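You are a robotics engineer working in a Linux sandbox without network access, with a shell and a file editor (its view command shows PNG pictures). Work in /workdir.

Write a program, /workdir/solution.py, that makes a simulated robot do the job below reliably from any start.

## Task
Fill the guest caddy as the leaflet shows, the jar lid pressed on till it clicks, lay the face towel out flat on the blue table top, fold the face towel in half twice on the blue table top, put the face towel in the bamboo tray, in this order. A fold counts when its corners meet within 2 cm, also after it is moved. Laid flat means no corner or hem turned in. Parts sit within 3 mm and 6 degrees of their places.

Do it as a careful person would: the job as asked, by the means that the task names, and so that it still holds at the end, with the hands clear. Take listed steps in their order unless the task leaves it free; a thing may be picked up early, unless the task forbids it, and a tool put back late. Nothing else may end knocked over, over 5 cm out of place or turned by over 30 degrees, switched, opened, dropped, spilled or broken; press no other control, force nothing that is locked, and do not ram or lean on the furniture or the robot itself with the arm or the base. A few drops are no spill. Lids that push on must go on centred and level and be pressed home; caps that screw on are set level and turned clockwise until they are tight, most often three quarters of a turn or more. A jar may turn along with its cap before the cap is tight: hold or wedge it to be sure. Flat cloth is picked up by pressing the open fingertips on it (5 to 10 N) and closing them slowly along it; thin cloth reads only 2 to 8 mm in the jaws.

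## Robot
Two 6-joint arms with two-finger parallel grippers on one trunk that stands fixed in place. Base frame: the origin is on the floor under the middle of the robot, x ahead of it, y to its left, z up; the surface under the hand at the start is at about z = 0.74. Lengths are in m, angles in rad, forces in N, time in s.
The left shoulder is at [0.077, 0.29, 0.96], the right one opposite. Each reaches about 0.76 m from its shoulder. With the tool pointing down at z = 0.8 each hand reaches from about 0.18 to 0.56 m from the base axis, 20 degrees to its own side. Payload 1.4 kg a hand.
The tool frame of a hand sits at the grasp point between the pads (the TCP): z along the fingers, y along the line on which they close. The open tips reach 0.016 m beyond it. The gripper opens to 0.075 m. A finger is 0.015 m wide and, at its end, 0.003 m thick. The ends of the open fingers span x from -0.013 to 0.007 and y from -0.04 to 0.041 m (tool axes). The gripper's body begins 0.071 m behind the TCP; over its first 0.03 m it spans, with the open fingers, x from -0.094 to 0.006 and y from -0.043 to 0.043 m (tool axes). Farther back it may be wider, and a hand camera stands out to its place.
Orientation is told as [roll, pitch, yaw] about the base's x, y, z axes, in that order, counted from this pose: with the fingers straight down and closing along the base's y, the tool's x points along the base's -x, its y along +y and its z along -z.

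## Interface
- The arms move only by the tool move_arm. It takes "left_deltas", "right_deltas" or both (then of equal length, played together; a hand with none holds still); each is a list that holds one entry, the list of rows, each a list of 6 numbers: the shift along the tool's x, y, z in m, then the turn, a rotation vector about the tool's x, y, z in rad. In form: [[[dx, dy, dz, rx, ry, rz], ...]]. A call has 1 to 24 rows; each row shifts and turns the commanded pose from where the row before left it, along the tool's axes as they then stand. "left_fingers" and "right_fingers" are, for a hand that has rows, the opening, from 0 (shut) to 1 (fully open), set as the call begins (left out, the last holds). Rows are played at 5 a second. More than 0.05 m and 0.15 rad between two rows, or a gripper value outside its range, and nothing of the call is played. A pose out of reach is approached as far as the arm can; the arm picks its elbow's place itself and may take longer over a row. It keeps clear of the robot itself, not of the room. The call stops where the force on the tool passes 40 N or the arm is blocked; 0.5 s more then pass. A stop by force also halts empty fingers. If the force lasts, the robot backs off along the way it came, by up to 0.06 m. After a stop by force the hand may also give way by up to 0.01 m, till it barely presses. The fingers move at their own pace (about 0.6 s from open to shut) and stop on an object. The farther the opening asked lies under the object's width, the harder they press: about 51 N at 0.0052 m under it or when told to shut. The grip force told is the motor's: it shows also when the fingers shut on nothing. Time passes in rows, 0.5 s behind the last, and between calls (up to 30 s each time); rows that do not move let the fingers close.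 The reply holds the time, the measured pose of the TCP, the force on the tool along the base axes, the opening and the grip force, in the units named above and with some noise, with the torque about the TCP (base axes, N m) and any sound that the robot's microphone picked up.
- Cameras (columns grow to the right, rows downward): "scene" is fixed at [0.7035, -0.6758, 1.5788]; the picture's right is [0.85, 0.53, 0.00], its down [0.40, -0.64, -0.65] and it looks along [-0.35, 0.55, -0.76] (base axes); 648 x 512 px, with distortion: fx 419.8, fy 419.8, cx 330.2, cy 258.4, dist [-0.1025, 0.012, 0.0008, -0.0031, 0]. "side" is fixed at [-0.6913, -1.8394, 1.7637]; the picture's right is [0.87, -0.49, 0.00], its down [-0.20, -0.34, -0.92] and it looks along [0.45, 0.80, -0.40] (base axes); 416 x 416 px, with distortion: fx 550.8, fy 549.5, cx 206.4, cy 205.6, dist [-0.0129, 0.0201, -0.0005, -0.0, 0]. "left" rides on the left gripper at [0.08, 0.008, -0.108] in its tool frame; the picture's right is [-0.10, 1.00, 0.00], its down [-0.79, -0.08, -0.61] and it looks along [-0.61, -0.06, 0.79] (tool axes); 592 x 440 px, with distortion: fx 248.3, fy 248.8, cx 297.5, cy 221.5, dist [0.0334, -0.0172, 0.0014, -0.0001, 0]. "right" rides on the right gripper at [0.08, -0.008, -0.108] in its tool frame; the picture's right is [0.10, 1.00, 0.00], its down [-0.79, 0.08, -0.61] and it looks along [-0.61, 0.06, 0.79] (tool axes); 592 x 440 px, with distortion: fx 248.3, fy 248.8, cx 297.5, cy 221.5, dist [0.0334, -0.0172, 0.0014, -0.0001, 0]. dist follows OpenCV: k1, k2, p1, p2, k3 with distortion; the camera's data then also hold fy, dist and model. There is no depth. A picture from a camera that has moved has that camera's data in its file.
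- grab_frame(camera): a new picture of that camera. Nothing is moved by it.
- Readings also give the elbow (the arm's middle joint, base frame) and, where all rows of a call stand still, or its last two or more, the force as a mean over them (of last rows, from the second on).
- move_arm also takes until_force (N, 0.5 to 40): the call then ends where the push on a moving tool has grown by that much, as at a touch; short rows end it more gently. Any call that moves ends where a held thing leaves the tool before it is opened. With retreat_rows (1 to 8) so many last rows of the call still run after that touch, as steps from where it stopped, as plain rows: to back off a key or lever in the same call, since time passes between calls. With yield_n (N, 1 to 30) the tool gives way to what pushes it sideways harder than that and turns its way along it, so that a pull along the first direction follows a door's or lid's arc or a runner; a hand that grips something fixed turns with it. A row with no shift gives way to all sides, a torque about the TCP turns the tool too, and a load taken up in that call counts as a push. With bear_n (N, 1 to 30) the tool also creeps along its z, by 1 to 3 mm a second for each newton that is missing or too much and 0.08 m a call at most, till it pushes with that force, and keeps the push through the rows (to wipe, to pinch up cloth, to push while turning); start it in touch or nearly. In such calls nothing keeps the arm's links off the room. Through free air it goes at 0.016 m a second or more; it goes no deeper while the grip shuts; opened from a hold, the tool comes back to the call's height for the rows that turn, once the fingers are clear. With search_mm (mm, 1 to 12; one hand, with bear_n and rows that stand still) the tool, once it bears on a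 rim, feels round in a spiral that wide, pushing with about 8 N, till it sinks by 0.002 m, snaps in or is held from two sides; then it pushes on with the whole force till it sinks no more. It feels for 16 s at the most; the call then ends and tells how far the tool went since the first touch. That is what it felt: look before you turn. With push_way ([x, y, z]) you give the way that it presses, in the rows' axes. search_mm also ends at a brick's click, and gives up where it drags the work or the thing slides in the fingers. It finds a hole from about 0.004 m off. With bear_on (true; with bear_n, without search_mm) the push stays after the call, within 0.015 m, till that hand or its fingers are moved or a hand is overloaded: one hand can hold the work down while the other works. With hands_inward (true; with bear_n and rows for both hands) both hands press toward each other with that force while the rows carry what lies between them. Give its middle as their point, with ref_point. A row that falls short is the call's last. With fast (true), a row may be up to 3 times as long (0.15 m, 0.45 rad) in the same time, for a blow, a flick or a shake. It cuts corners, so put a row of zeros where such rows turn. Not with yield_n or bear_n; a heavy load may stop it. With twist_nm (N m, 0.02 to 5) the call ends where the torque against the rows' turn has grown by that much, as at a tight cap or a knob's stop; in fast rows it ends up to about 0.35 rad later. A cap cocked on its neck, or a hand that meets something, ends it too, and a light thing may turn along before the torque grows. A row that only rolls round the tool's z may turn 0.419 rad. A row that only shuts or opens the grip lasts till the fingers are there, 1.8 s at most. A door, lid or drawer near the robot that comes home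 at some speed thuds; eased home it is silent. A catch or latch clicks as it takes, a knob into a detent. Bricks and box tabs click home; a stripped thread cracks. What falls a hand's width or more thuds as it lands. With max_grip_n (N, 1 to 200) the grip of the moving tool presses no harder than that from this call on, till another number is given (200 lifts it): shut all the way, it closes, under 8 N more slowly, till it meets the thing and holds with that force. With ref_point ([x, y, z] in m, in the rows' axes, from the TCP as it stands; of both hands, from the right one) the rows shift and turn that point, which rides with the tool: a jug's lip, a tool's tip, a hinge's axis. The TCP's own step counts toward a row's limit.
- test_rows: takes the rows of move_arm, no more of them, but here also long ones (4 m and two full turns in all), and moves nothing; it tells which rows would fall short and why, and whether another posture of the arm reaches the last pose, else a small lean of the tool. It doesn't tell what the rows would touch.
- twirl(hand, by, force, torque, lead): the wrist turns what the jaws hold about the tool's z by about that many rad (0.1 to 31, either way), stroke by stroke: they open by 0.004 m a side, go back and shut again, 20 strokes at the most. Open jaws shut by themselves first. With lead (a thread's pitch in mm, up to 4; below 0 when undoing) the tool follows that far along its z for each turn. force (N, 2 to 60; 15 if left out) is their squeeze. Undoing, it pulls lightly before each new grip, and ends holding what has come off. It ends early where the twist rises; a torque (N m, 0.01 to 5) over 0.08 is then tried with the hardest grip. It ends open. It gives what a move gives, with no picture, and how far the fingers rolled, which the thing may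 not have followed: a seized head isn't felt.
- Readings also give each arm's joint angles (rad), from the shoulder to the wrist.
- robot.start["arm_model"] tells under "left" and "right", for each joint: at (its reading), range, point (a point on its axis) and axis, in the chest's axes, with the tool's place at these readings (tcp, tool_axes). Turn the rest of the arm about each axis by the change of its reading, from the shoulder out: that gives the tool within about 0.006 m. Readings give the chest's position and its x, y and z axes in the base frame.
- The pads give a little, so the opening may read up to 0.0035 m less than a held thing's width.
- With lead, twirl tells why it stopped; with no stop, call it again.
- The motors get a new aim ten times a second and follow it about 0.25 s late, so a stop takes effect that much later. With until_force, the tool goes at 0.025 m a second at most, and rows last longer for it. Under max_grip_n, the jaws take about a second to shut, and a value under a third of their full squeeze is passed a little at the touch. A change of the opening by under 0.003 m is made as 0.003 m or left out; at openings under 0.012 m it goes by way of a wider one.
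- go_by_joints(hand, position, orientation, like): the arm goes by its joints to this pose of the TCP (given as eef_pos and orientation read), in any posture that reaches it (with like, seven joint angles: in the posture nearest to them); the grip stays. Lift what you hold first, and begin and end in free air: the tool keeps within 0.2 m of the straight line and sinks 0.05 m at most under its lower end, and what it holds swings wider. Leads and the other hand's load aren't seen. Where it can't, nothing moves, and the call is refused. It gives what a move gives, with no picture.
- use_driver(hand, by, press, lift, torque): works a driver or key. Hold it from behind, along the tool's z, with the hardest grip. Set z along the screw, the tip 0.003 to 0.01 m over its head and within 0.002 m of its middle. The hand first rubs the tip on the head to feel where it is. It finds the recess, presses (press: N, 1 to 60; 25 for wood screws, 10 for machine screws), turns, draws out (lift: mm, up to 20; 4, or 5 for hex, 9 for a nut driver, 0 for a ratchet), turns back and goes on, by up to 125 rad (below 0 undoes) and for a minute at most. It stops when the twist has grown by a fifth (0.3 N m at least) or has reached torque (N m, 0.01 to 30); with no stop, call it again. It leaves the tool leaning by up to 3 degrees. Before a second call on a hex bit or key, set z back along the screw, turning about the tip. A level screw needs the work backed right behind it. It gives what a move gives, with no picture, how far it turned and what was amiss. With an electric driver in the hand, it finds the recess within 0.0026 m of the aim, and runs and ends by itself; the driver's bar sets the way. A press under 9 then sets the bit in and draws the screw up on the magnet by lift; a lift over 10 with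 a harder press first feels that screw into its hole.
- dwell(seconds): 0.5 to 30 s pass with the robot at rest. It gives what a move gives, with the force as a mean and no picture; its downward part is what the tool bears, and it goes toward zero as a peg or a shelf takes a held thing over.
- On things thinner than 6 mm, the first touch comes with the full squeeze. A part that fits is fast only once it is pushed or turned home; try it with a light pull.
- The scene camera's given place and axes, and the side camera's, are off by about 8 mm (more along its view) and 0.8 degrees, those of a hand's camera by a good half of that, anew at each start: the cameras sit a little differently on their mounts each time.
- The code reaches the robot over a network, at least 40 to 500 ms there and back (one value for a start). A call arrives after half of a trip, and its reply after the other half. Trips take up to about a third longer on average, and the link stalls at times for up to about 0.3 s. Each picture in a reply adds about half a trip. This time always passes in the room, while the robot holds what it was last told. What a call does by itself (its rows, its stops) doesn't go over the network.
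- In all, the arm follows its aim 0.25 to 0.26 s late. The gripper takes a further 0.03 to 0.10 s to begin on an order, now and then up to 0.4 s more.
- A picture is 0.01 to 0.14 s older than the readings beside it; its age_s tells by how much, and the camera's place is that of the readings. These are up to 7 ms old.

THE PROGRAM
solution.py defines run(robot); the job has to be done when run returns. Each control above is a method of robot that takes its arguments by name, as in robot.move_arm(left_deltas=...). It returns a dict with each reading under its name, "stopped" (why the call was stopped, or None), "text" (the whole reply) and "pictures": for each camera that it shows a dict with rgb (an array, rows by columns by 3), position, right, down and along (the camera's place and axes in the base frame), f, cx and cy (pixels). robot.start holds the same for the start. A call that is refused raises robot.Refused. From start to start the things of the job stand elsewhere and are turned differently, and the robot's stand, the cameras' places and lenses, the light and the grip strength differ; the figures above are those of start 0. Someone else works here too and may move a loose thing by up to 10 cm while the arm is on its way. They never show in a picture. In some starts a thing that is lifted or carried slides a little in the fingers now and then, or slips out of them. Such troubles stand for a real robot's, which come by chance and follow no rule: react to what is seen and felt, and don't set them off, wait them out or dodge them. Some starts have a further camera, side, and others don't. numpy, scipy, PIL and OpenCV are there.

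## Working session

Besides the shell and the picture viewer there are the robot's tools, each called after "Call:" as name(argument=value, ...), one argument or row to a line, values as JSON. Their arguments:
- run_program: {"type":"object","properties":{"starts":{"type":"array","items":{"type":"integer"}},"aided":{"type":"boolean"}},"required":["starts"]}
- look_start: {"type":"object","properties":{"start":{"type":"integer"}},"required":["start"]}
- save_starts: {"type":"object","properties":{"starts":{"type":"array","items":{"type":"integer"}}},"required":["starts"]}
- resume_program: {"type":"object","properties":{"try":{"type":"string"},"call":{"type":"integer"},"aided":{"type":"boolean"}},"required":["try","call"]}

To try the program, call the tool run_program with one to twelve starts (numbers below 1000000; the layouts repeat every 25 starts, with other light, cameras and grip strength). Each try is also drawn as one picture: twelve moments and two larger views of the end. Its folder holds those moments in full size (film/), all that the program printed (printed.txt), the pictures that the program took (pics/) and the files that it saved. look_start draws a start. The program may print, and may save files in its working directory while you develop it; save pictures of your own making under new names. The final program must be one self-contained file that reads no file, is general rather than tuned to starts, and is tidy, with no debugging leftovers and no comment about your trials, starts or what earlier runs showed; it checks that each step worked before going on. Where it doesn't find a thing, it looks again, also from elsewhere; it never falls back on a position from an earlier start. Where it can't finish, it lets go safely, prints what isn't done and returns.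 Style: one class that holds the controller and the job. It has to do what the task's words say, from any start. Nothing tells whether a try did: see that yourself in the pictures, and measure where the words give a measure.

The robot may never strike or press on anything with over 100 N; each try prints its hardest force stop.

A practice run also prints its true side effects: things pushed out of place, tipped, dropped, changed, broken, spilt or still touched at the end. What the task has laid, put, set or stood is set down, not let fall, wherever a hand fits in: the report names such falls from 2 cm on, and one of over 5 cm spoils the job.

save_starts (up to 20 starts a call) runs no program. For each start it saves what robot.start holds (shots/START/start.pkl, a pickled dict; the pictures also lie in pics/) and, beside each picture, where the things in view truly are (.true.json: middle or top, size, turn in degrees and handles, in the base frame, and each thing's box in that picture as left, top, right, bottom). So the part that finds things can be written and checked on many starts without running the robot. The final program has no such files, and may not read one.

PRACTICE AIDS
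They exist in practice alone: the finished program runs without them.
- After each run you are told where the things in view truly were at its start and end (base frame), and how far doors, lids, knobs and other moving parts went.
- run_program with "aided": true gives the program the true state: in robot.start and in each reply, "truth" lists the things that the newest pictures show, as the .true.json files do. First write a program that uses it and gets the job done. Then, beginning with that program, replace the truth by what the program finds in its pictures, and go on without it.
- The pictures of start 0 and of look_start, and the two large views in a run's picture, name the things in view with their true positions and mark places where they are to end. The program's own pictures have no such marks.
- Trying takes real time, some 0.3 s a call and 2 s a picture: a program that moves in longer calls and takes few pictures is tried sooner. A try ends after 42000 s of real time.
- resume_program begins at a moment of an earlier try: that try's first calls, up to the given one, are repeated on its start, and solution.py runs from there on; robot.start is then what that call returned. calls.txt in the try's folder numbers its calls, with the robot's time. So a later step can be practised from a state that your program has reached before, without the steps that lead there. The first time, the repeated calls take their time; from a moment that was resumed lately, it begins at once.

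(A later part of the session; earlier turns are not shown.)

View /workdir/dev/view/a.png

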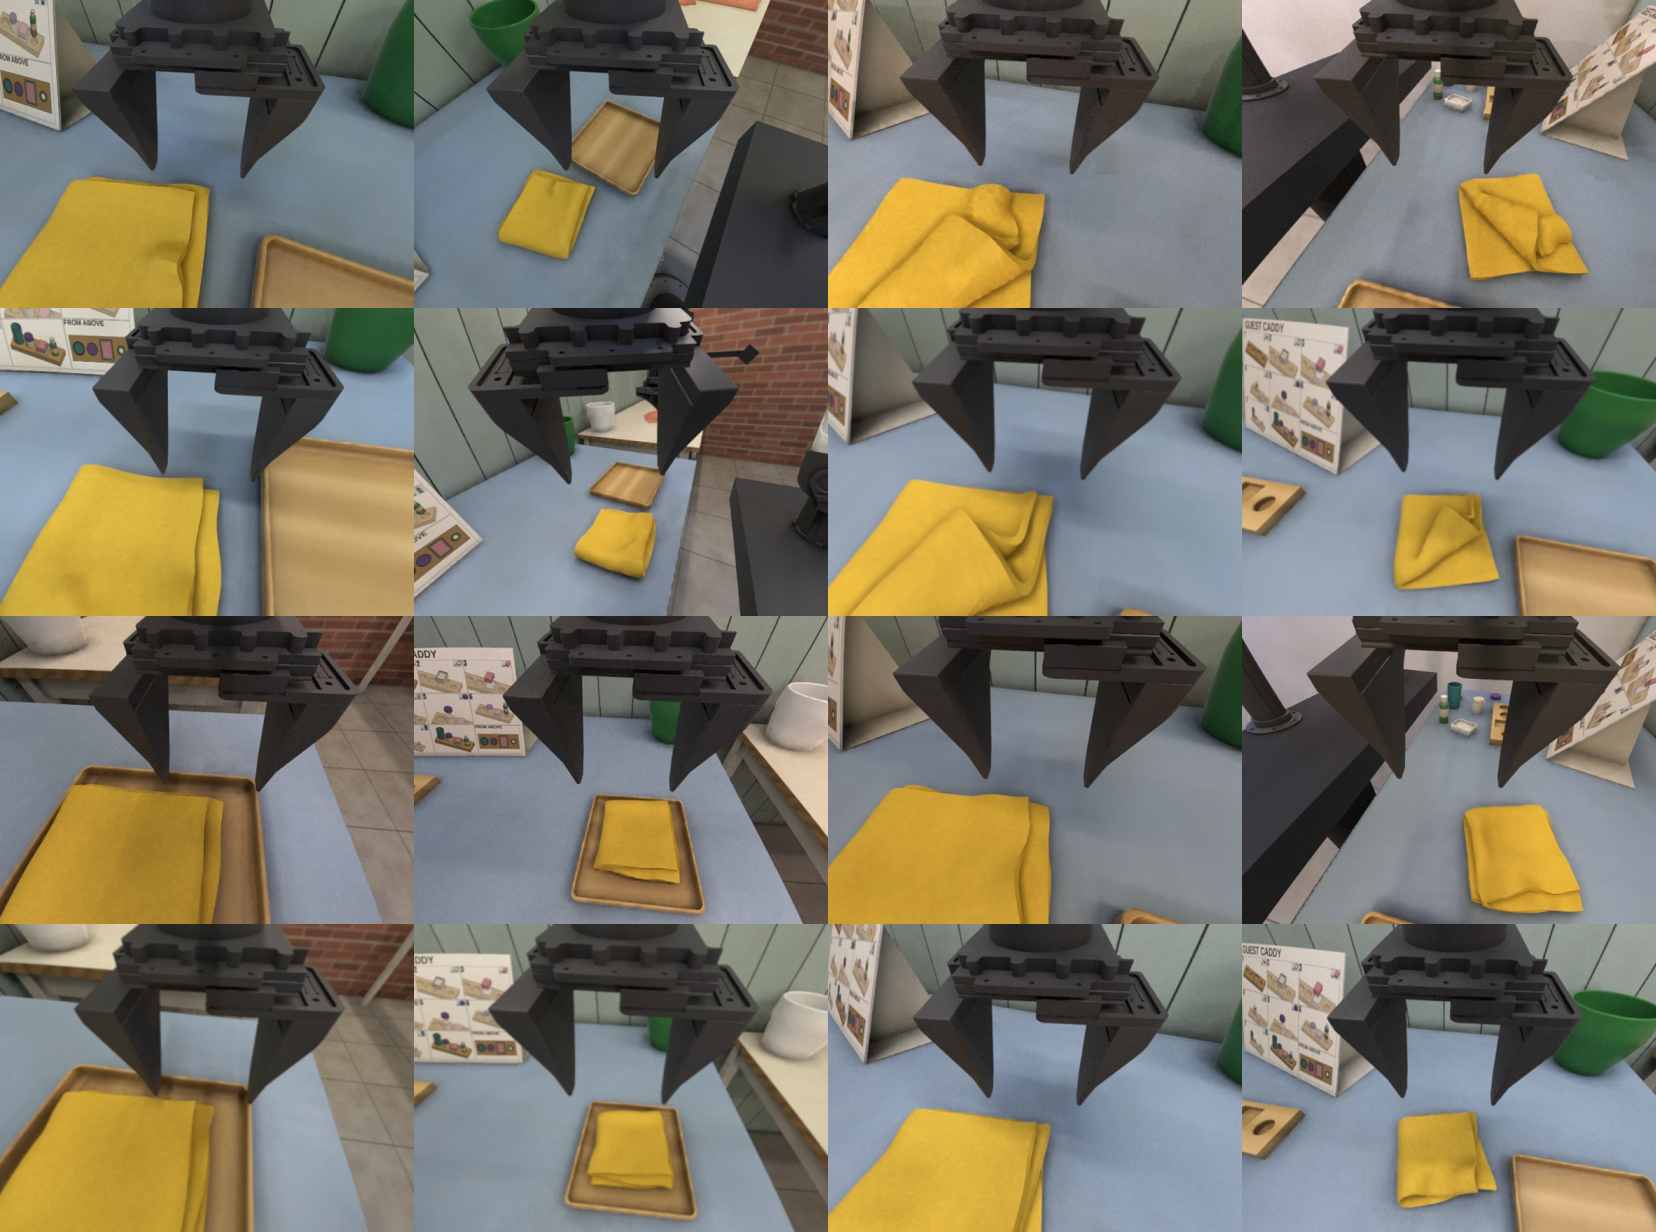

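```bash
cd /workdir/dev; cat > t_gap3.py <<'EOF'
from t_gap import *
E=data(*sys.argv[1:]); R=[]
def I(v): return str(np.round(np.asarray(v)*1000).astype(int).tolist()).replace(' ','')
def wrinkles(view,quad,i,z):
    q=np.roll(quad,-i,0); s=unit(q[[1,3]]-q[0]); L=norm(q[[1,3]]-q[0])
    a,b=np.arange(.035,L[0]-.018,.001),np.arange(.035,L[1]-.018,.001)
    g=q[0]+a[:,None,None]*s[0]+b[None,:,None]*s[1]; px=project(view,np.insert(g,2,z,-1))
    sh=sample(np.log(view.rgb[...,:2]+4).mean(-1),px); ok=sample(1-cv2.dilate(view.own,np.ones((7,7),np.uint8)).astype(np.float32),px)>.99
    ok=cv2.erode(ok.astype(np.uint8),np.ones((15,15),np.uint8))>0
    d=cv2.GaussianBlur(sh,(0,0),5)-cv2.GaussianBlur(sh,(0,0),1.5)
    return np.percentile(d[ok],99.5) if ok.sum()>500 else np.nan
for e in E:
    v,lie,c=e['view'],e['lie'],e['c']; cn=e['corner']; q=e['quad']; i=e['i']
    cn.xy=xy=square_corner(v,cn,lie.level+.002); t=top_corner(v,cn,lie.level+.009)
    sides=unit(cn.inward+np.outer([1.,-1.],turned_left(cn.inward)))
    loc=(c[np.argsort(c[:,2])][:,:2]-c[:,:2].mean(0))@sides.T; loc-=loc.min(0)
    cl=cloth_outline([v],lie.level+.002); P=(cl.points[cl.seen]-xy)@sides.T
    m=(P[:,1]>.015)&(P[:,1]<.04); So=np.median(P[m&(P[:,0]>.08),0])-np.median(P[m&(P[:,0]<.08),0]) if (m&(P[:,0]>.08)).any() else np.nan
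    Q=np.roll(q,-i,0); S=norm(Q[[1,3]]-Q[0])
    print(e['id'][:12].ljust(12),e['step'][:2],'w%2d'%round(e['w']),'a',I(loc[:,0]).ljust(14),'b',I(loc[:,1]).ljust(14),'g',I((t-xy)@sides.T).ljust(8),'So',I(np.nan_to_num(So)),'S',I(S),'wr %.3f %.3f'%(wrinkles(v,q,i,lie.level+.009),wrinkles(e['far'],q,i,lie.level+.009)))
EOF
python t_gap3.py 080 075 | sort -k2,2 -k3,3
```

```text
075_490:96   f2 w16 a [5,3,0,2]      b [4,4,0,16]     g [4,17]   So 0 S [150,156] wr 0.016 0.014
080_765:88   f2 w19 a [8,1,0,0]      b [10,17,0,19]   g [4,21]   So 0 S [167,150] wr 0.013 0.028
080_706:337  do w44 a [3,10,22,0]    b [14,43,11,0]   g [3,1]    So 0 S [150,163] wr 0.014 0.106
080_790:160  f2 w14 a [6,0,7,11]     b [9,4,0,14]     g [4,12]   So 0 S [150,137] wr 0.012 0.034
075_457:237  f2 w15 a [0,3,9,2]      b [6,6,0,14]     g [3,16]   So 0 S [151,152] wr 0.018 0.021
075_490:438  f2 w16 a [4,6,0,8]      b [10,2,0,14]    g [5,17]   So 0 S [160,155] wr 0.011 0.030
080_715:470  f2 w16 a [2,0,1,7]      b [6,0,0,15]     g [4,15]   So 0 S [156,149] wr 0.011 0.020
080_706:114  f2 w18 a [12,3,0,11]    b [5,3,0,15]     g [11,16]  So 0 S [153,152] wr 0.039 0.032
080_756:359  f2 w18 a [4,0,5,14]     b [11,8,0,15]    g [10,16]  So 0 S [154,148] wr 0.012 0.024
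080_765:411  f2 w18 a [8,0,3,5]      b [12,13,0,18]   g [3,18]   So 0 S [157,145] wr 0.014 0.040
080_776:223  f2 w18 a [5,0,9,10]     b [5,7,0,18]     g [7,17]   So 0 S [148,144] wr 0.039 0.033
080_776:371  f2 w18 a [7,0,7,4]      b [11,14,0,18]   g [2,21]   So 0 S [166,145] wr 0.105 0.080
080_781:262  f2 w18 a [7,2,0,8]      b [6,4,0,16]     g [5,15]   So 0 S [152,153] wr 0.132 0.126
080_740:293  f2 w19 a [4,0,5,10]     b [13,12,0,19]   g [6,16]   So 0 S [149,146] wr 0.148 0.130
075_481:446  f2 w20 a [18,12,0,6]    b [2,0,5,18]     g [3,20]   So 0 S [151,165] wr 0.009 0.024
075_501:429  f2 w20 a [0,5,9,3]      b [18,5,0,15]    g [4,13]   So 0 S [160,143] wr 0.012 0.020
080_706:294  f2 w20 a [8,0,3,0]      b [15,20,0,18]   g [3,20]   So 0 S [158,155] wr 0.064 0.040
075_465:166  f2 w21 a [4,7,0,3]      b [20,17,0,17]   g [3,24]   So 0 S [168,155] wr 0.036 0.135
080_726:110  f2 w21 a [8,1,0,5]      b [8,10,0,20]    g [5,23]   So 0 S [162,134] wr 0.027 0.091
080_726:328  f2 w21 a [14,7,5,0]     b [3,9,0,18]     g [3,17]   So 0 S [146,146] wr 0.033 0.034
080_790:356  f2 w21 a [6,0,2,11]     b [13,10,0,18]   g [8,18]   So 0 S [152,148] wr 0.010 0.015
075_440:128  f2 w22 a [13,11,0,11]   b [7,9,0,19]     g [8,25]   So 0 S [166,158] wr 0.093 0.169
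075_440:434  f2 w23 a [19,12,0,2]    b [4,2,0,20]     g [7,20]   So 0 S [154,165] wr 0.021 0.069
080_706:459  f2 w24 a [14,5,3,0]     b [5,9,0,24]     g [3,25]   So 0 S [163,156] wr 0.068 0.057
080_751:111  f2 w24 a [4,0,8,7]      b [12,15,24,0]   g [7,24]   So 0 S [161,146] wr 0.010 0.033
075_453:353  f2 w25 a [2,21,0,18]    b [6,11,0,17]    g [12,16]  So 0 S [159,151] wr 0.014 0.038
080_751:321  f2 w26 a [0,0,4,15]     b [26,12,0,17]   g [7,18]   So 0 S [164,142] wr 0.022 0.042
075_465:360  f2 w27 a [1,6,0,10]     b [22,0,25,26]   g [5,26]   So 0 S [168,142] wr 0.012 0.121
075_490:258  f2 w28 a [0,6,8,17]     b [27,13,0,18]   g [5,22]   So 0 S [158,140] wr 0.023 0.018
080_726:570  f2 w28 a [0,13,0,3]     b [19,8,0,28]    g [3,35]   So 0 S [172,144] wr 0.145 0.274
080_801:486  f2 w28 a [8,1,0,5]      b [13,16,0,28]   g [4,27]   So 0 S [166,145] wr 0.013 0.047
080_756:508  f2 w29 a [7,0,6,18]     b [5,1,0,24]     g [4,27]   So 0 S [156,143] wr 0.012 0.044
080_731:275  f2 w30 a [0,8,12,21]    b [14,0,14,27]   g [10,29]  So 0 S [162,149] wr 0.047 0.026
080_731:398  f2 w31 a [3,0,8,17]     b [3,0,11,26]    g [5,29]   So 0 S [155,143] wr 0.011 0.017
080_781:117  f2 w32 a [6,0,10,16]    b [32,26,0,27]   g [10,36]  So 0 S [164,148] wr 0.058 0.120
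080_731:151  f2 w35 a [6,0,0,1]      b [30,29,35,0]   g [2,37]   So 0 S [180,150] wr 0.041 0.242
080_715:145  f2 w38 a [7,1,0,6]      b [14,12,0,37]   g [9,-1]   So 0 S [161,154] wr 0.172 0.153
075_456:382  f2 w41 a [23,0,5,15]    b [17,21,0,40]   g [10,33]  So 0 S [166,145] wr 0.131 0.134
075_456:131  f2 w49 a [43,0,6,13]    b [27,4,0,22]    g [4,22]   So 0 S [151,144] wr 0.135 0.143
080_765:437  tr w14 a [8,2,1,0]      b [12,13,0,14]   g [8,19]   So 0 S [155,153] wr 0.148 0.016
080_790:384  tr w14 a [4,0,0,0]      b [11,6,0,14]    g [4,17]   So 0 S [162,147] wr 0.403 0.023
080_740:318  tr w15 a [5,0,4,6]      b [13,9,0,15]    g [3,16]   So 0 S [162,149] wr 0.015 0.025
080_790:187  tr w15 a [5,1,5,0]      b [13,6,0,14]    g [5,14]   So 0 S [157,150] wr 0.054 0.021
075_490:122  tr w17 a [6,7,4,0]      b [10,4,0,17]    g [5,22]   So 0 S [164,152] wr 0.012 0.022
080_781:289  tr w17 a [14,8,0,0]     b [10,1,0,14]    g [3,15]   So 0 S [161,156] wr 0.012 0.018
080_776:248  tr w18 a [5,0,7,5]      b [11,6,0,18]    g [4,18]   So 0 S [161,152] wr 0.012 0.022
080_715:497  tr w19 a [11,10,3,0]    b [8,0,4,17]     g [5,18]   So 0 S [160,157] wr 0.311 0.028
080_726:137  tr w20 a [8,1,4,0]      b [11,8,0,20]    g [5,23]   So 0 S [171,151] wr 0.018 0.195
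080_756:536  tr w20 a [17,6,0,2]     b [11,0,0,15]    g [8,18]   So 0 S [156,156] wr 0.019 0.032
080_706:139  tr w21 a [18,7,0,5]     b [11,0,0,14]    g [7,16]   So 0 S [161,156] wr 0.016 0.028
080_756:384  tr w21 a [6,0,0,0]      b [20,6,0,11]    g [4,13]   So 0 S [172,151] wr 0.408 0.203
080_765:113  tr w21 a [17,9,8,0]     b [11,12,0,19]   g [6,22]   So 0 S [175,155] wr 0.425 0.133
080_751:136  tr w23 a [7,0,1,3]      b [17,11,0,23]   g [4,26]   So 0 S [170,150] wr 0.103 0.141
075_465:386  tr w25 a [1,6,0,1]      b [15,0,16,24]   g [5,25]   So 0 S [175,148] wr 0.351 0.190
080_751:347  tr w25 a [0,5,6,10]     b [24,11,0,15]   g [3,17]   So 0 S [174,149] wr 0.398 0.274
075_481:472  tr w27 a [21,15,3,0]    b [20,5,0,14]    g [7,19]   So 0 S [142,168] wr 0.014 0.065
080_801:516  tr w30 a [15,6,6,0]     b [18,14,0,29]   g [4,29]   So 0 S [173,147] wr 0.492 0.235
075_501:457  tr w31 a [0,9,16,2]     b [27,8,0,7]     g [4,3]    So 0 S [168,158] wr 0.181 0.127
075_465:194  tr w34 a [6,13,23,0]    b [0,24,30,6]    g [5,14]   So 0 S [172,147] wr 0.027 0.022
075_453:380  tr w44 a [7,0,24,3]     b [5,0,38,8]     g [4,-1]   So 0 S [155,141] wr 0.021 0.014
```

```bash
cd /workdir/dev; cat > t_gap2.py <<'EOF'
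from t_gap import *
E=[e for e in data(*sys.argv[1:]) if e['w']<22.5]; ims=[]; labs=[]
for e in sorted(E,key=lambda e:(e['step'],e['w'])):
    o,px=top([e['far']],e['quad'].mean(0),0.11,e['lie'].level+.005); ims.append(o); labs.append('%s w%d'%(e['id'],round(e['w'])))
montage(ims,7,'view/a.png',1.0,None,labs)
EOF
python t_gap2.py 080 075
```

```text
(no output)
```

View /workdir/dev/view/a.png

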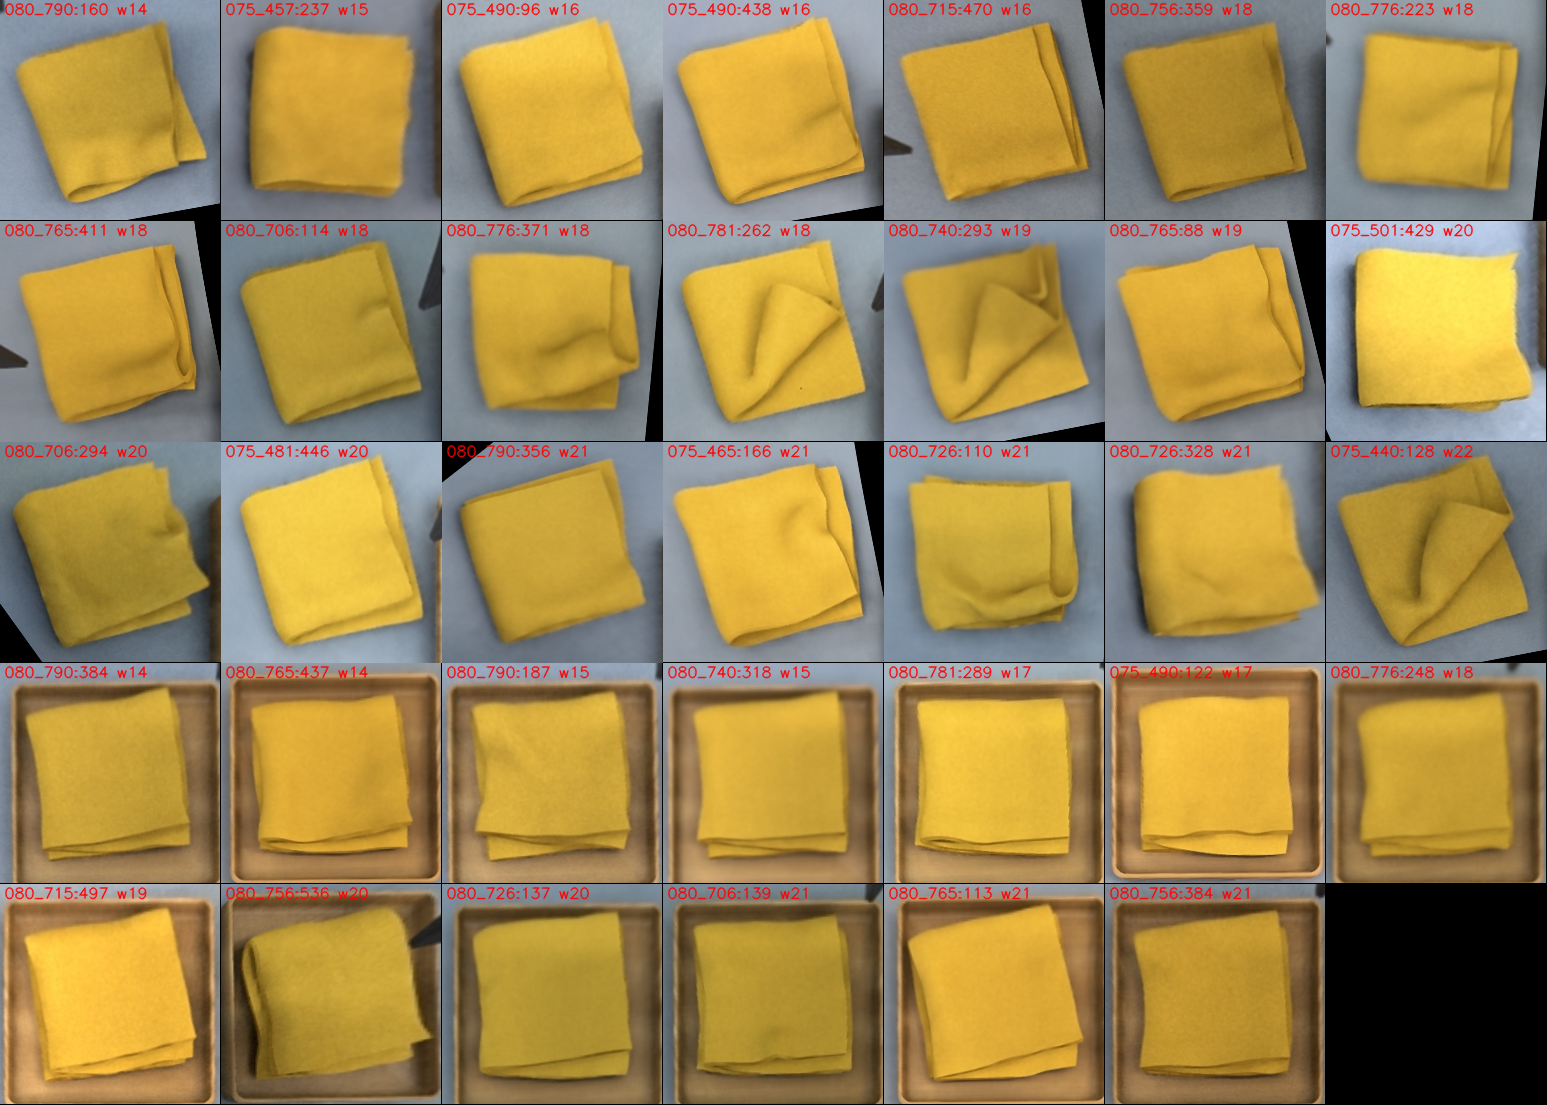

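```bash
cd /workdir/dev; cat > t_gap3.py <<'EOF'
from t_gap import *
E=data(*sys.argv[1:]); R=[]
def I(v): return str(np.round(np.asarray(v)*1000).astype(int).tolist()).replace(' ','')
def width(v,xy,sides,k,z,band=(.008,.035)):
    cl=cloth_outline([v],z); P=(cl.points[cl.seen]-xy)@sides.T
    m=(P[:,1-k]>band[0])&(P[:,1-k]<band[1]); hi,lo=P[m&(P[:,k]>.08),k],P[m&(P[:,k]<.08),k]
    return np.percentile(hi,70)-np.percentile(lo,20) if len(hi)>5 and len(lo)>5 else 0.
for e in E:
    if e['w']>33: continue
    v,lie,c=e['view'],e['lie'],e['c']; cn=e['corner']; q=e['quad']; i=e['i']
    cn.xy=xy=square_corner(v,cn,lie.level+.002); t=top_corner(v,cn,lie.level+.009)
    sides=unit(cn.inward+np.outer([1.,-1.],turned_left(cn.inward)))
    loc=(c[np.argsort(c[:,2])][:,:2]-c[:,:2].mean(0))@sides.T; loc-=loc.min(0)
    Q=np.roll(q,-i,0); S=norm(Q[[1,3]]-Q[0]); So=width(v,xy,sides,1,lie.level+.002); F=[width(e['far'],q[i],sides,k,lie.level+.002) for k in (0,1)]
    R.append((e['step']=='tray',So-(loc[0,1]+loc[3,1])/2,S[0]-(loc[0,1]+loc[3,1])/2,F[1]-(loc[0,1]+loc[3,1])/2,S[1]-loc[:,0].mean(),F[0]-loc[:,0].mean()))
    print(e['id'][:12].ljust(12),e['step'][:2],'w%2d'%round(e['w']),'a',I(loc[:,0]).ljust(14),'b',I(loc[:,1]).ljust(14),'g',I((t-xy)@sides.T).ljust(8),'So',I(So),'S',I(S),'F',I(F),'res',I(R[-1][1:]))
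R=np.array(R)
for k in (0,1): r=R[R[:,0]==k,1:]; r=np.where(r>.1,r,np.nan); print('z',I(np.nanmedian(r,0)),np.nanstd(r,0)*1000)
EOF
python t_gap3.py 080 075 | sort -k2,2 -k3,3
```

```text
075_490:96   f2 w16 a [5,3,0,2]      b [4,4,0,16]     g [4,17]   So 156 S [150,156] F [159,154] res [146,139,144,153,156]
080_765:88   f2 w19 a [8,1,0,0]      b [10,17,0,19]   g [4,21]   So 170 S [167,150] F [153,164] res [155,152,149,148,151]
080_790:160  f2 w14 a [6,0,7,11]     b [9,4,0,14]     g [4,12]   So 155 S [150,137] F [140,153] res [144,139,141,131,134]
075_457:237  f2 w15 a [0,3,9,2]      b [6,6,0,14]     g [3,16]   So 160 S [151,152] F [155,155] res [150,142,146,149,152]
075_490:438  f2 w16 a [4,6,0,8]      b [10,2,0,14]    g [5,17]   So 155 S [160,155] F [157,157] res [143,148,145,151,153]
080_715:470  f2 w16 a [2,0,1,7]      b [6,0,0,15]     g [4,15]   So 153 S [156,149] F [151,154] res [143,145,144,147,148]
080_706:114  f2 w18 a [12,3,0,11]    b [5,3,0,15]     g [11,16]  So 155 S [153,152] F [154,150] res [145,143,140,146,147]
080_756:359  f2 w18 a [4,0,5,14]     b [11,8,0,15]    g [10,16]  So 160 S [154,148] F [149,153] res [146,141,140,142,143]
080_765:411  f2 w18 a [8,0,3,5]      b [12,13,0,18]   g [3,18]   So 155 S [157,145] F [146,156] res [140,142,141,141,142]
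080_776:223  f2 w18 a [5,0,9,10]     b [5,7,0,18]     g [7,17]   So 155 S [148,144] F [144,150] res [144,137,138,138,138]
080_776:371  f2 w18 a [7,0,7,4]      b [11,14,0,18]   g [2,21]   So 166 S [166,145] F [146,158] res [152,152,143,141,141]
080_781:262  f2 w18 a [7,2,0,8]      b [6,4,0,16]     g [5,15]   So 154 S [152,153] F [154,152] res [143,141,141,149,150]
080_740:293  f2 w19 a [4,0,5,10]     b [13,12,0,19]   g [6,16]   So 159 S [149,146] F [147,152] res [143,133,136,141,142]
075_481:446  f2 w20 a [18,12,0,6]    b [2,0,5,18]     g [3,20]   So 155 S [151,165] F [164,150] res [145,141,140,156,155]
075_501:429  f2 w20 a [0,5,9,3]      b [18,5,0,15]    g [4,13]   So 165 S [160,143] F [152,159] res [148,144,143,139,148]
080_706:294  f2 w20 a [8,0,3,0]      b [15,20,0,18]   g [3,20]   So 172 S [158,155] F [155,155] res [155,142,138,152,152]
075_465:166  f2 w21 a [4,7,0,3]      b [20,17,0,17]   g [3,24]   So 168 S [168,155] F [157,165] res [150,150,147,151,154]
080_726:110  f2 w21 a [8,1,0,5]      b [8,10,0,20]    g [5,23]   So 169 S [162,134] F [137,159] res [155,148,145,131,134]
080_726:328  f2 w21 a [14,7,5,0]     b [3,9,0,18]     g [3,17]   So 164 S [146,146] F [154,154] res [154,136,143,139,148]
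080_790:356  f2 w21 a [6,0,2,11]     b [13,10,0,18]   g [8,18]   So 162 S [152,148] F [147,158] res [147,137,143,143,142]
075_440:128  f2 w22 a [13,11,0,11]   b [7,9,0,19]     g [8,25]   So 171 S [166,158] F [159,160] res [157,153,146,150,151]
075_440:434  f2 w23 a [19,12,0,2]    b [4,2,0,20]     g [7,20]   So 155 S [154,165] F [162,155] res [143,142,143,157,154]
080_706:459  f2 w24 a [14,5,3,0]     b [5,9,0,24]     g [3,25]   So 169 S [163,156] F [156,156] res [155,149,142,151,150]
080_751:111  f2 w24 a [4,0,8,7]      b [12,15,24,0]   g [7,24]   So 167 S [161,146] F [147,158] res [161,154,152,141,142]
075_453:353  f2 w25 a [2,21,0,18]    b [6,11,0,17]    g [12,16]  So 158 S [159,151] F [150,156] res [147,148,145,141,140]
080_751:321  f2 w26 a [0,0,4,15]     b [26,12,0,17]   g [7,18]   So 169 S [164,142] F [143,162] res [147,142,141,138,139]
075_465:360  f2 w27 a [1,6,0,10]     b [22,0,25,26]   g [5,26]   So 175 S [168,142] F [147,164] res [151,144,140,137,142]
075_490:258  f2 w28 a [0,6,8,17]     b [27,13,0,18]   g [5,22]   So 162 S [158,140] F [156,157] res [140,136,134,133,148]
080_726:570  f2 w28 a [0,13,0,3]     b [19,8,0,28]    g [3,35]   So 174 S [172,144] F [143,152] res [150,149,128,140,139]
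080_801:486  f2 w28 a [8,1,0,5]      b [13,16,0,28]   g [4,27]   So 168 S [166,145] F [148,161] res [147,145,140,141,145]
080_756:508  f2 w29 a [7,0,6,18]     b [5,1,0,24]     g [4,27]   So 158 S [156,143] F [146,153] res [143,141,139,135,138]
080_731:275  f2 w30 a [0,8,12,21]    b [14,0,14,27]   g [10,29]  So 166 S [162,149] F [146,162] res [146,142,141,139,136]
080_731:398  f2 w31 a [3,0,8,17]     b [3,0,11,26]    g [5,29]   So 164 S [155,143] F [148,155] res [150,140,141,136,141]
080_781:117  f2 w32 a [6,0,10,16]    b [32,26,0,27]   g [10,36]  So 174 S [164,148] F [151,165] res [145,135,135,140,143]
080_765:437  tr w14 a [8,2,1,0]      b [12,13,0,14]   g [8,19]   So 141 S [155,153] F [154,154] res [128,142,141,150,151]
080_790:384  tr w14 a [4,0,0,0]      b [11,6,0,14]    g [4,17]   So 158 S [162,147] F [149,160] res [145,149,148,146,148]
080_740:318  tr w15 a [5,0,4,6]      b [13,9,0,15]    g [3,16]   So 162 S [162,149] F [150,161] res [148,148,147,146,146]
080_790:187  tr w15 a [5,1,5,0]      b [13,6,0,14]    g [5,14]   So 157 S [157,150] F [152,160] res [143,144,146,147,150]
075_490:122  tr w17 a [6,7,4,0]      b [10,4,0,17]    g [5,22]   So 162 S [164,152] F [153,161] res [149,151,148,148,148]
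080_781:289  tr w17 a [14,8,0,0]     b [10,1,0,14]    g [3,15]   So 157 S [161,156] F [155,159] res [145,149,147,151,149]
080_776:248  tr w18 a [5,0,7,5]      b [11,6,0,18]    g [4,18]   So 160 S [161,152] F [153,159] res [146,147,145,148,149]
080_715:497  tr w19 a [11,10,3,0]    b [8,0,4,17]     g [5,18]   So 155 S [160,157] F [157,159] res [142,147,147,151,152]
080_726:137  tr w20 a [8,1,4,0]      b [11,8,0,20]    g [5,23]   So 168 S [171,151] F [153,166] res [153,156,151,148,149]
080_756:536  tr w20 a [17,6,0,2]     b [11,0,0,15]    g [8,18]   So 155 S [156,156] F [183,155] res [142,143,142,150,177]
080_706:139  tr w21 a [18,7,0,5]     b [11,0,0,14]    g [7,16]   So 160 S [161,156] F [155,160] res [148,149,148,149,148]
080_756:384  tr w21 a [6,0,0,0]      b [20,6,0,11]    g [4,13]   So 166 S [172,151] F [152,167] res [150,157,151,149,150]
080_765:113  tr w21 a [17,9,8,0]     b [11,12,0,19]   g [6,22]   So 167 S [175,155] F [158,168] res [151,159,153,146,149]
080_751:136  tr w23 a [7,0,1,3]      b [17,11,0,23]   g [4,26]   So 167 S [170,150] F [151,167] res [147,150,147,147,148]
075_465:386  tr w25 a [1,6,0,1]      b [15,0,16,24]   g [5,25]   So 172 S [175,148] F [150,172] res [153,156,153,146,148]
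080_751:347  tr w25 a [0,5,6,10]     b [24,11,0,15]   g [3,17]   So 170 S [174,149] F [150,168] res [151,154,149,144,145]
075_481:472  tr w27 a [21,15,3,0]    b [20,5,0,14]    g [7,19]   So 148 S [142,168] F [168,145] res [131,125,128,158,159]
080_801:516  tr w30 a [15,6,6,0]     b [18,14,0,29]   g [4,29]   So 170 S [173,147] F [170,167] res [146,150,144,140,163]
075_501:457  tr w31 a [0,9,16,2]     b [27,8,0,7]     g [4,3]    So 172 S [168,158] F [156,171] res [156,151,154,152,149]
z [147,142,141,141,144] [5.16 5.38 4.37 6.81 6.15]
z [147,149,147,148,149] [6.65 7.14 5.6  3.49 7.23]
```

```bash
cd /workdir/dev; cat > g11.py <<'EOF'
# gates against the truth: g11.py STEP RUNS
import re,glob,ast,sys,numpy as np
rows=[]
for d in sorted(sum((glob.glob('/workdir/runs/%s_start*'%r) for r in sys.argv[2:]),[])):
    step=''; r=None
    for l in open(d+'/log.txt'):
        if m:=re.match(r'\[(\d+) \d+\] (\w+)\.end .*near (\[.*?\]) wide (\d+)',l): step=m[2]; w=int(m[4]) if step!='f1' else max(ast.literal_eval(m[3])); r=None
        if (m:=re.match(r'\[(\d+) \d+\] see_towel neat (\[.*?\]) .*sides (\[.*?\]) missing (\[.*?\]) misfit (\d+) rag (\[.*?\])',l)) and step==sys.argv[1] and r is None:
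            r=dict(id=d.split('/')[-1].replace('start','')+':'+m[1],w=w,t=' '.join(m[i].replace(' ','').ljust(n) for i,n in ((3,18),(4,14),(5,3),(6,11),(2,6))),g=''); rows.append(r)
        if (m:=re.search(r'\] GAP \w* ?(\[.*?\])',l)) and r: r['g']=m[1]
for r in sorted(rows,key=lambda r:r['w']):
    if r['w']<29: print(r['id'].ljust(12),r['w'],r['t'],r['g'])
EOF
python g11.py f2 075 079 080; echo; python g11.py tray 080; echo; python g11.py f1 079 080 | awk '$2>9'
```

```text
080_790:157  14 [145,137,151,156]  [8,2,1,8]      5   [8,4,12]    [2,3]  [-7, 10]
075_457:234  15 [144,152,152,154]  [3,4,12,7]     9   [9,22,12]   [3]    [-1, 16]
075_490:91   16 [146,156,151,156]  [4,3,6,8]      6   [6,14,13]   [2,3]  [-8, 15]
075_490:435  16 [145,156,161,155]  [6,2,5,7]      5   [5,11,11]   [2,3]  [-9, 16]
079_556:462  16 [143,140,153,157]  [8,4,1,6]      7   [7,6,11]    [2,3]  
079_690:516  16 [150,144,149,159]  [9,2,6,3]      7   [6,7,8]     [2,3]  
080_715:467  16 [147,149,156,153]  [4,2,3,4]      3   [5,6,8]     [2,3]  [-7, 13]
079_556:143  17 [145,156,160,155]  [5,7,6,6]      6   [17,13,10]  [2,3]  
079_701:113  18 [147,155,156,145]  [6,6,4,5]      5   [10,10,10]  [2,3]  
080_706:111  18 [142,152,153,153]  [5,2,4,9]      6   [5,9,15]    [2,3]  [-14, 13]
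080_756:356  18 [141,148,154,155]  [4,1,1,6]      4   [4,5,10]    [2,3]  [-13, 13]
080_765:408  18 [146,145,158,157]  [9,3,3,3]      6   [10,8,6]    [2,3]  [-7, 17]
080_776:220  18 [151,144,149,145]  [8,3,5,4]      5   [6,10,8]    [2,3]  [-6, 17]
080_776:368  18 [144,145,166,156]  [7,12,10,9]    12  [38,18,11]  [2]    [-1, 21]
080_781:259  18 [144,153,152,154]  [5,3,1,7]      5   [5,6,11]    [2,3]  [-8, 13]
080_740:290  19 [148,146,149,155]  [8,2,1,4]      5   [6,7,7]     [2,3]  [-9, 14]
080_765:85   19 [152,150,167,158]  [9,9,7,7]      7   [15,15,14]  [2,3]  [-8, 20]
075_481:443  20 [147,165,151,153]  [6,4,5,7]      5   [7,9,13]    [2,3]  [-9, 19]
075_501:426  20 [149,144,160,150]  [3,9,8,4]      6   [14,21,8]   [3]    [-3, 13]
079_606:300  20 [130,148,171,153]  [7,0,9,10]     8   [4,23,13]   [3]    
080_706:291  20 [142,155,158,159]  [5,12,10,10]   11  [30,18,15]  [2]    [-8, 18]
075_465:163  21 [142,156,168,165]  [7,2,8,4]      6   [5,18,9]    [2,3]  [-7, 23]
080_726:107  21 [150,134,162,153]  [8,13,2,8]     11  [24,4,16]   [2]    [-5, 23]
080_726:325  21 [144,146,146,156]  [7,14,7,7]     11  [28,23,12]  []     [-4, 17]
080_790:353  21 [146,147,152,148]  [5,1,1,8]      5   [5,4,12]    [2,3]  [-13, 15]
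075_440:125  22 [136,158,166,158]  [8,0,7,5]      6   [4,14,9]    [2,3]  [-13, 22]
075_440:431  23 [144,165,154,145]  [4,2,6,5]      4   [5,9,9]     [2,3]  [-12, 17]
079_615:209  23 [139,145,153,160]  [11,2,6,8]     8   [10,12,12]  [2,3]  
080_706:456  24 [142,157,164,153]  [5,9,10,9]     10  [21,19,12]  [2]    [-9, 23]
080_751:108  24 [143,146,160,148]  [6,2,2,5]      5   [5,11,9]    [2,3]  [-4, 25]
075_453:350  25 [143,152,159,149]  [7,4,5,13]     9   [8,8,20]    [2,3]  [-15, 12]
079_701:393  25 [149,146,156,147]  [9,1,7,3]      7   [5,15,7]    [2,3]  
080_756:117  25 [148,122,156,158]  [11,0,4,12]    8   [16,9,19]   []     
079_690:90   26 [137,144,156,161]  [10,0,8,7]     7   [6,22,11]   [3]    
080_751:318  26 [144,142,164,149]  [4,0,2,4]      3   [4,7,8]     [2,3]  [-4, 19]
075_447:237  27 [146,150,150,146]  [6,5,13,3]     10  [9,25,8]    [3]    
075_465:357  27 [144,142,168,164]  [7,0,5,7]      5   [8,13,11]   [2,3]  [-8, 25]
075_476:205  27 [144,115,153,130]  [4,15,1,1]     32  [38,20,30]  []     
075_501:303  27 [145,154,155,148]  [5,5,10,6]     7   [8,24,10]   [3]    
075_490:253  28 [145,140,159,159]  [4,9,5,6]      7   [15,21,12]  [3]    [-9, 21]
079_615:440  28 [142,146,161,161]  [9,0,2,8]      7   [4,10,14]   [2,3]  
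079_681:371  28 [144,149,153,151]  [7,0,2,7]      5   [6,8,11]    [2,3]  
080_726:567  28 [130,144,172,149]  [7,2,14,9]     11  [4,19,15]   []     [2, 35]
080_801:483  28 [144,145,166,152]  [3,5,2,8]      5   [9,7,14]    [2,3]  [-1, 28]

080_765:434  14 [152,156,154,152]  [5,7,8,6]      6   [17,12,11]  [2,3]  [18, 8]
080_790:381  14 [148,162,151,150]  [3,4,8,2]      6   [7,14,8]    [2,3]  [16, 5]
080_740:315  15 [149,162,148,155]  [7,5,7,5]      6   [9,11,10]   [2,3]  [15, 3]
080_790:184  15 [150,157,153,155]  [6,6,9,2]      7   [12,14,9]   [2,3]  [13, 6]
080_781:286  17 [155,161,151,153]  [5,7,8,3]      6   [10,13,8]   [2,3]  [15, 3]
080_776:245  18 [153,161,147,154]  [8,6,8,7]      6   [11,13,13]  [2,3]  [18, 4]
080_715:494  19 [157,159,150,150]  [2,10,4,3]     7   [17,9,7]    [2,3]  [17, 7]
080_726:134  20 [151,172,150,156]  [4,9,7,10]     7   [15,11,17]  [2]    [23, 5]
080_756:533  20 [155,156,155,148]  [2,7,12,10]    8   [12,19,17]  [2,3]  [18, 6]
080_706:136  21 [156,162,153,151]  [5,7,11,3]     8   [10,17,9]   [2,3]  [16, 7]
080_756:381  21 [151,173,149,145]  [5,9,10,0]     7   [13,18,6]   [2]    [12, 4]
080_765:110  21 [155,175,157,152]  [6,11,8,4]     8   [22,13,10]  [2]    [21, 9]
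080_751:133  23 [150,170,152,150]  [3,6,10,7]     8   [10,16,13]  [2,3]  [26, 4]
080_726:353  25 [154,164,149,158]  [5,13,4,9]     10  [34,7,18]   [2]    
080_751:344  25 [150,173,149,156]  [4,7,5,6]      5   [13,8,12]   [2]    [17, 2]
080_776:395  26 [152,174,156,159]  [9,14,6,8]     11  [27,10,15]  [2]    

079_681:354  10 [297,143,295,148]  [2,3,4,7]      7   [5,5,9]     [1]    
080_726:303  10 [301,150,302,145]  [8,7,9,6]      6   [12,12,7]   [1]    
080_756:484  10 [298,142,297,150]  [12,1,7,10]    9   [6,8,13]    [1]    
080_756:95   11 [296,136,296,152]  [2,1,5,7]      6   [9,7,8]     [1]    
080_781:240  11 [296,151,295,145]  [8,2,6,6]      7   [5,6,9]     [1]    
079_656:91   12 [300,140,293,147]  [9,1,4,6]      8   [6,6,7]     [1]    
079_656:287  12 [295,146,298,146]  [2,2,7,6]      6   [4,7,6]     [1]    
080_706:90   12 [296,146,296,147]  [3,3,5,5]      6   [8,6,8]     [1]    
080_731:373  12 [300,151,295,145]  [8,3,3,9]      9   [7,4,14]    [1]    
080_765:66   12 [299,147,300,146]  [0,4,10,6]     7   [8,12,7]    [1]    
080_781:93   12 [294,144,299,147]  [3,3,7,4]      10  [10,8,7]    [1]    
079_690:68   13 [299,146,300,150]  [0,1,10,6]     7   [10,14,8]   [1]    
080_790:328  13 [299,146,298,150]  [1,2,4,5]      4   [4,5,8]     [1]    
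079_606:71   14 [293,146,298,151]  [3,3,11,5]     8   [4,17,7]    []     
080_756:333  14 [291,151,296,147]  [12,3,8,12]    10  [6,9,18]    []     
080_781:391  15 [297,147,298,145]  [6,6,11,8]     8   [11,17,10]  []     
080_726:543  16 [289,144,299,147]  [3,7,12,6]     9   [10,19,6]   []     
080_751:298  16 [296,146,302,149]  [0,2,6,9]      7   [8,7,14]    [1]    
080_731:249  17 [301,147,302,149]  [12,7,8,6]     9   [13,11,15]  [1]    
080_756:224  17 [297,152,301,142]  [1,1,6,13]     9   [7,6,24]    []     
080_715:255  20 [293,149,305,143]  [8,1,12,9]     9   [5,23,10]   []     
080_731:501  20 [299,143,304,150]  [4,5,6,11]     9   [10,9,22]   []     
079_590:71   21 [295,143,300,146]  [2,2,12,8]     8   [5,19,9]    []     
079_590:403  22 [303,141,299,147]  [2,5,7,5]      6   [23,12,6]   [1]    
079_640:97   25 [299,148,302,140]  [5,2,14,14]    13  [5,23,31]   []     
080_740:425  27 [297,145,300,144]  [3,1,8,10]     9   [6,8,27]    []     
```

```bash
cd /workdir/dev; grep -E '^\[(30[0-9]|31[0-9]|32[0-9]) ' ../runs/080_start706/log.txt | cut -c1-230; grep -h -E 'tray\.(s1|c[0-9])' ../runs/080_*/log.txt | sed -E 's/.*(tray\.[a-z0-9]+) .*wide ([0-9]+) \[[0-9.]+, ([0-9.]+)\].*/\1 w\2 j\3/' | paste -s | sed 's/tray.s1/\ns1/g; s/tray\.//g'; grep -E '^\[(13[3-9]|14[0-9]) ' ../runs/080_start726/log.txt | cut -c1-200;  grep -E '^\[(12[3-9]|13[0-9]|14[0-9]|15[0-5]) ' ../runs/080_start801/log.txt | cut -c1-260
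```

```text
[301 586] settle tries 1 err [0.9, 0.1, -0.8] from [-1.7, -0.3, -2.3] 
[306 593] tray.s1 [[498, -155, 771], [505, -130, 755], [497, -135, 747], [511, -142, 785]] open 0.24 near [18, 9, 9, 13] wide 26 [75.1, 7.8] [[495, -132, 748]]
[306 593] BITE [58, 0] pitch 0.45
[308 597] tray.c2 [[409, -103, 992], [419, -81, 975], [413, -87, 966], [419, -89, 1005]] open 0.14 near [16, 8, 6, 6] wide 24 [75.1, 7.2] []
[310 602] tray.c3 [[461, -232, 987], [484, -247, 970], [480, -239, 960], [479, -251, 1000]] open 0.15 near [20, 6, 9, 6] wide 27 [75.1, 7.0] []
[310 602] TROUBLE tray a layer of the towel has slipped out
[311 602] tray.end [[461, -232, 987], [484, -247, 970], [480, -239, 960], [479, -251, 1000]] open 0.15 near [20, 6, 9, 6] wide 27 [75.1, 7.0] []
[311 602] STEP down 
[314 615] grip [(0.0418, 0.1), (0.0423, 0.0)]
[316 616] down.end [[292, -187, 746], [309, -177, 743], [292, -153, 743], [317, -189, 760]] open 0.28 near [20, 14, 29, 14] wide 44 [41.8, 42.3] []
[323 628] look [[292, -187, 746], [309, -177, 743], [292, -153, 743], [317, -189, 760]] open 0.28 near [20, 14, 29, 14] wide 44 [74.8, 75.1] []
[323 628] see_towel neat [2] seen 1.00 area 0.0235 [[249, -50], [294, -195], [446, -136], [390, 4]] sides [152, 163, 151, 151] missing [6, 14, 6, 7] misfit 10 rag [29, 8, 13] hems [1.4, 1.5, 2.0]
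[324 632] TEXT right hand out of reach, approached as far as the arm can: row 10 (row 10: the arm would meet the other arm; short by 0.006 m and 0.017 rad)
[325 632] TEXT right hand out of reach, approached as far as the arm can: row 1 (row 1: the arm would meet the other arm; short by 0.024 m and 0.035 rad)
[325 632] TROUBLE in travel right hand out of reach, approached as far as the arm can
[325 632] STEP down 
[326 634] grip [(0.0423, 0.0), (0.0418, 0.0)]
[328 635] down.end [[292, -187, 746], [309, -177, 743], [292, -153, 743], [317, -189, 760]] open 0.28 near [20, 14, 29, 14] wide 44 [42.3, 41.8] []

s1 w14 j8.7	c2 w7 j8.1	c3 w8 j8.1	c4 w9 j8.1	
s1 w26 j7.8	c2 w24 j7.2	c3 w27 j7.0	
s1 w25 j8.4	c2 w25 j8.1	c3 w32 j7.8	c4 w32 j8.1	
s1 w10 j9.7	c2 w16 j9.2	c3 w14 j8.9	c4 w15 j8.9	
s1 w17 j9.5	c2 w8 j9.1	c3 w12 j8.8	c4 w15 j8.8	
s1 w26 j9.1	c2 w15 j8.4	c3 w22 j8.4	c4 w27 j8.4	
s1 w21 j8.8	c2 w21 j8.4	c3 w24 j8.4	c4 w23 j8.0	
s1 w14 j9.4	c2 w14 j9.0	c3 w13 j9.0	c4 w12 j9.0	
s1 w29 j9.2	c2 w27 j9.0	c3 w28 j9.0	c4 w21 j9.0	
s1 w22 j8.8	c2 w22 j8.6	c3 w23 j8.6	c4 w19 j8.6	
s1 w13 j9.6	c2 w8 j8.3	c3 w11 j8.3	c4 w9 j8.3	
s1 w14 j9.4	c2 w11 j9.1	c3 w15 j9.1	c4 w15 j8.8	
s1 w16 j8.5	c2 w11 j8.0	c3 w14 j8.0	c4 w15 j8.0	
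s1 w18 j8.8	c2 w9 j8.5	c3 w12 j8.5	c4 w13 j8.5	
s1 w22 j10.2	c2 w15 j9.7	c3 w22 j9.7	c4 w17 j9.9	
s1 w15 j9.0	c2 w16 j8.7	c3 w14 j8.5	c4 w13 j8.5	
s1 w12 j8.1	c2 w3 j7.8	c3 w8 j7.8	c4 w9 j7.8	
s1 w15 j9.0	c2 w10 j8.7	c3 w12 j8.7	c4 w14 j8.7	
s1 w12 j9.6	c2 w9 j9.3	c3 w12 j9.3	c4 w12 j9.3	
s1 w19 j9.3	c2 w18 j9.0	c3 w24 j9.0	c4 w26 j9.0
[134 228] look [[391, -537, 755], [399, -539, 753], [402, -532, 748], [411, -540, 767]] open 0.27 near [8, 8, 8, 12] wide 20 [74.9, 74.5] []
[134 228] see_towel neat [2] seen 1.00 area 0.0243 [[387, -393], [388, -544], [559, -533], [543, -384]] sides [151, 172, 150, 156] missing [4, 9, 7, 10] misfit 7 rag [15, 11, 17] hems [1.0, 2.0, 2.0]
[136 232] near right [388, -547] [0, -3]
[137 232] GAP tray [23, 5] 24 true 20
[138 232] END [[391, -537, 755], [399, -539, 753], [402, -532, 748], [411, -540, 767]] open 0.27 near [8, 8, 8, 12] wide 20 [74.9, 74.5] []
[141 236] look [[391, -537, 755], [399, -539, 753], [402, -532, 748], [411, -540, 767]] open 0.27 near [8, 8, 8, 12] wide 20 [74.9, 74.5] []
[141 236] see_towel neat [2] seen 1.00 area 0.0242 [[387, -394], [387, -544], [560, -533], [541, -384]] sides [151, 173, 150, 154] missing [4, 8, 7, 8] misfit 6 rag [14, 11, 15] hems [1.2, 1.8, 2.1]
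[141 236] STEP tug (0.36, 0.075)
[141 236] TROUBLE in travel the right hand cannot reach [ 0.405 -0.525  0.815]
[141 236] TROUBLE tug the right hand cannot reach [ 0.405 -0.525  0.815]
[142 236] tug.end [[391, -537, 755], [399, -539, 753], [402, -532, 748], [411, -540, 767]] open 0.27 near [8, 8, 8, 12] wide 20 [74.9, 74.5] []
[123 265] tug.end [[554, -199, 743], [446, -51, 746], [440, -49, 766], [286, -270, 762]] open 0.47 near [183, 6, 6, 269] wide 277 [43.2, 41.9] []
[132 284] look [[554, -199, 743], [446, -51, 746], [440, -49, 766], [286, -270, 762]] open 0.47 near [183, 6, 6, 269] wide 277 [74.9, 74.9] []
[132 284] see_towel neat [] seen 1.00 area 0.0386  hems [0.4, 1.3, 2.0]
[132 284] LAY {'left': ([425, -21], [-2.4, 0.0, 0.0], [-1.59, 0.0]), 'right': ([300, -267], [1.1, 0.0, 0.0], [1.59, 0.0])}
[137 296] TEXT left hand out of reach, approached as far as the arm can: row 1 (row 1: the arm would meet the other arm; short by 0.007 m and 0.0 rad)
[142 300] settle tries 2 err [1.8, -1.3, 1.1] from [1.2, -4.6, 10.4] 
[143 301] TEXT right hand out of reach, approached as far as the arm can: row 1 (row 1: the arm would meet the other arm; short by 0.004 m and 0.035 rad)
[144 303] settle tries 2 err [1.2, 2.1, -0.3] from [0.6, 1.7, -0.0] 
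[146 308] grip [(0.0038, 58.7), (0.0038, 55.1)]
[148 309] lay.p1 [[550, -202, 743], [445, -48, 748], [439, -45, 763], [293, -269, 777]] open 0.45 near [186, 7, 7, 266] wide 268 [3.8, 3.8] [[405, -37, 761], [298, -256, 753]]
[149 311] TEXT left hand out of reach, approached as far as the arm can: row 1 (row 1: the arm would meet the other arm; short by 0.008 m and 0.017 rad)
[149 311] TROUBLE lay left hand out of reach, approached as far as the arm can
[150 311] lay.end [[550, -202, 743], [444, -47, 748], [439, -45, 764], [300, -267, 805]] open 0.44 near [188, 5, 5, 258] wide 263 [3.8, 3.5] [[404, -36, 774], [306, -254, 782]]
[150 311] STEP down 
[151 313] TEXT right hand out of reach, approached as far as the arm can: row 1 (row 1: the arm would meet the other arm; short by 0.021 m and 0.017 rad)
[152 314] grip [(0.0419, 0.0), (0.0416, 0.0)]
[154 315] down.end [[550, -202, 743], [445, -48, 746], [441, -46, 763], [278, -266, 767]] open 0.48 near [186, 4, 4, 274] wide 279 [41.9, 41.6] []
```

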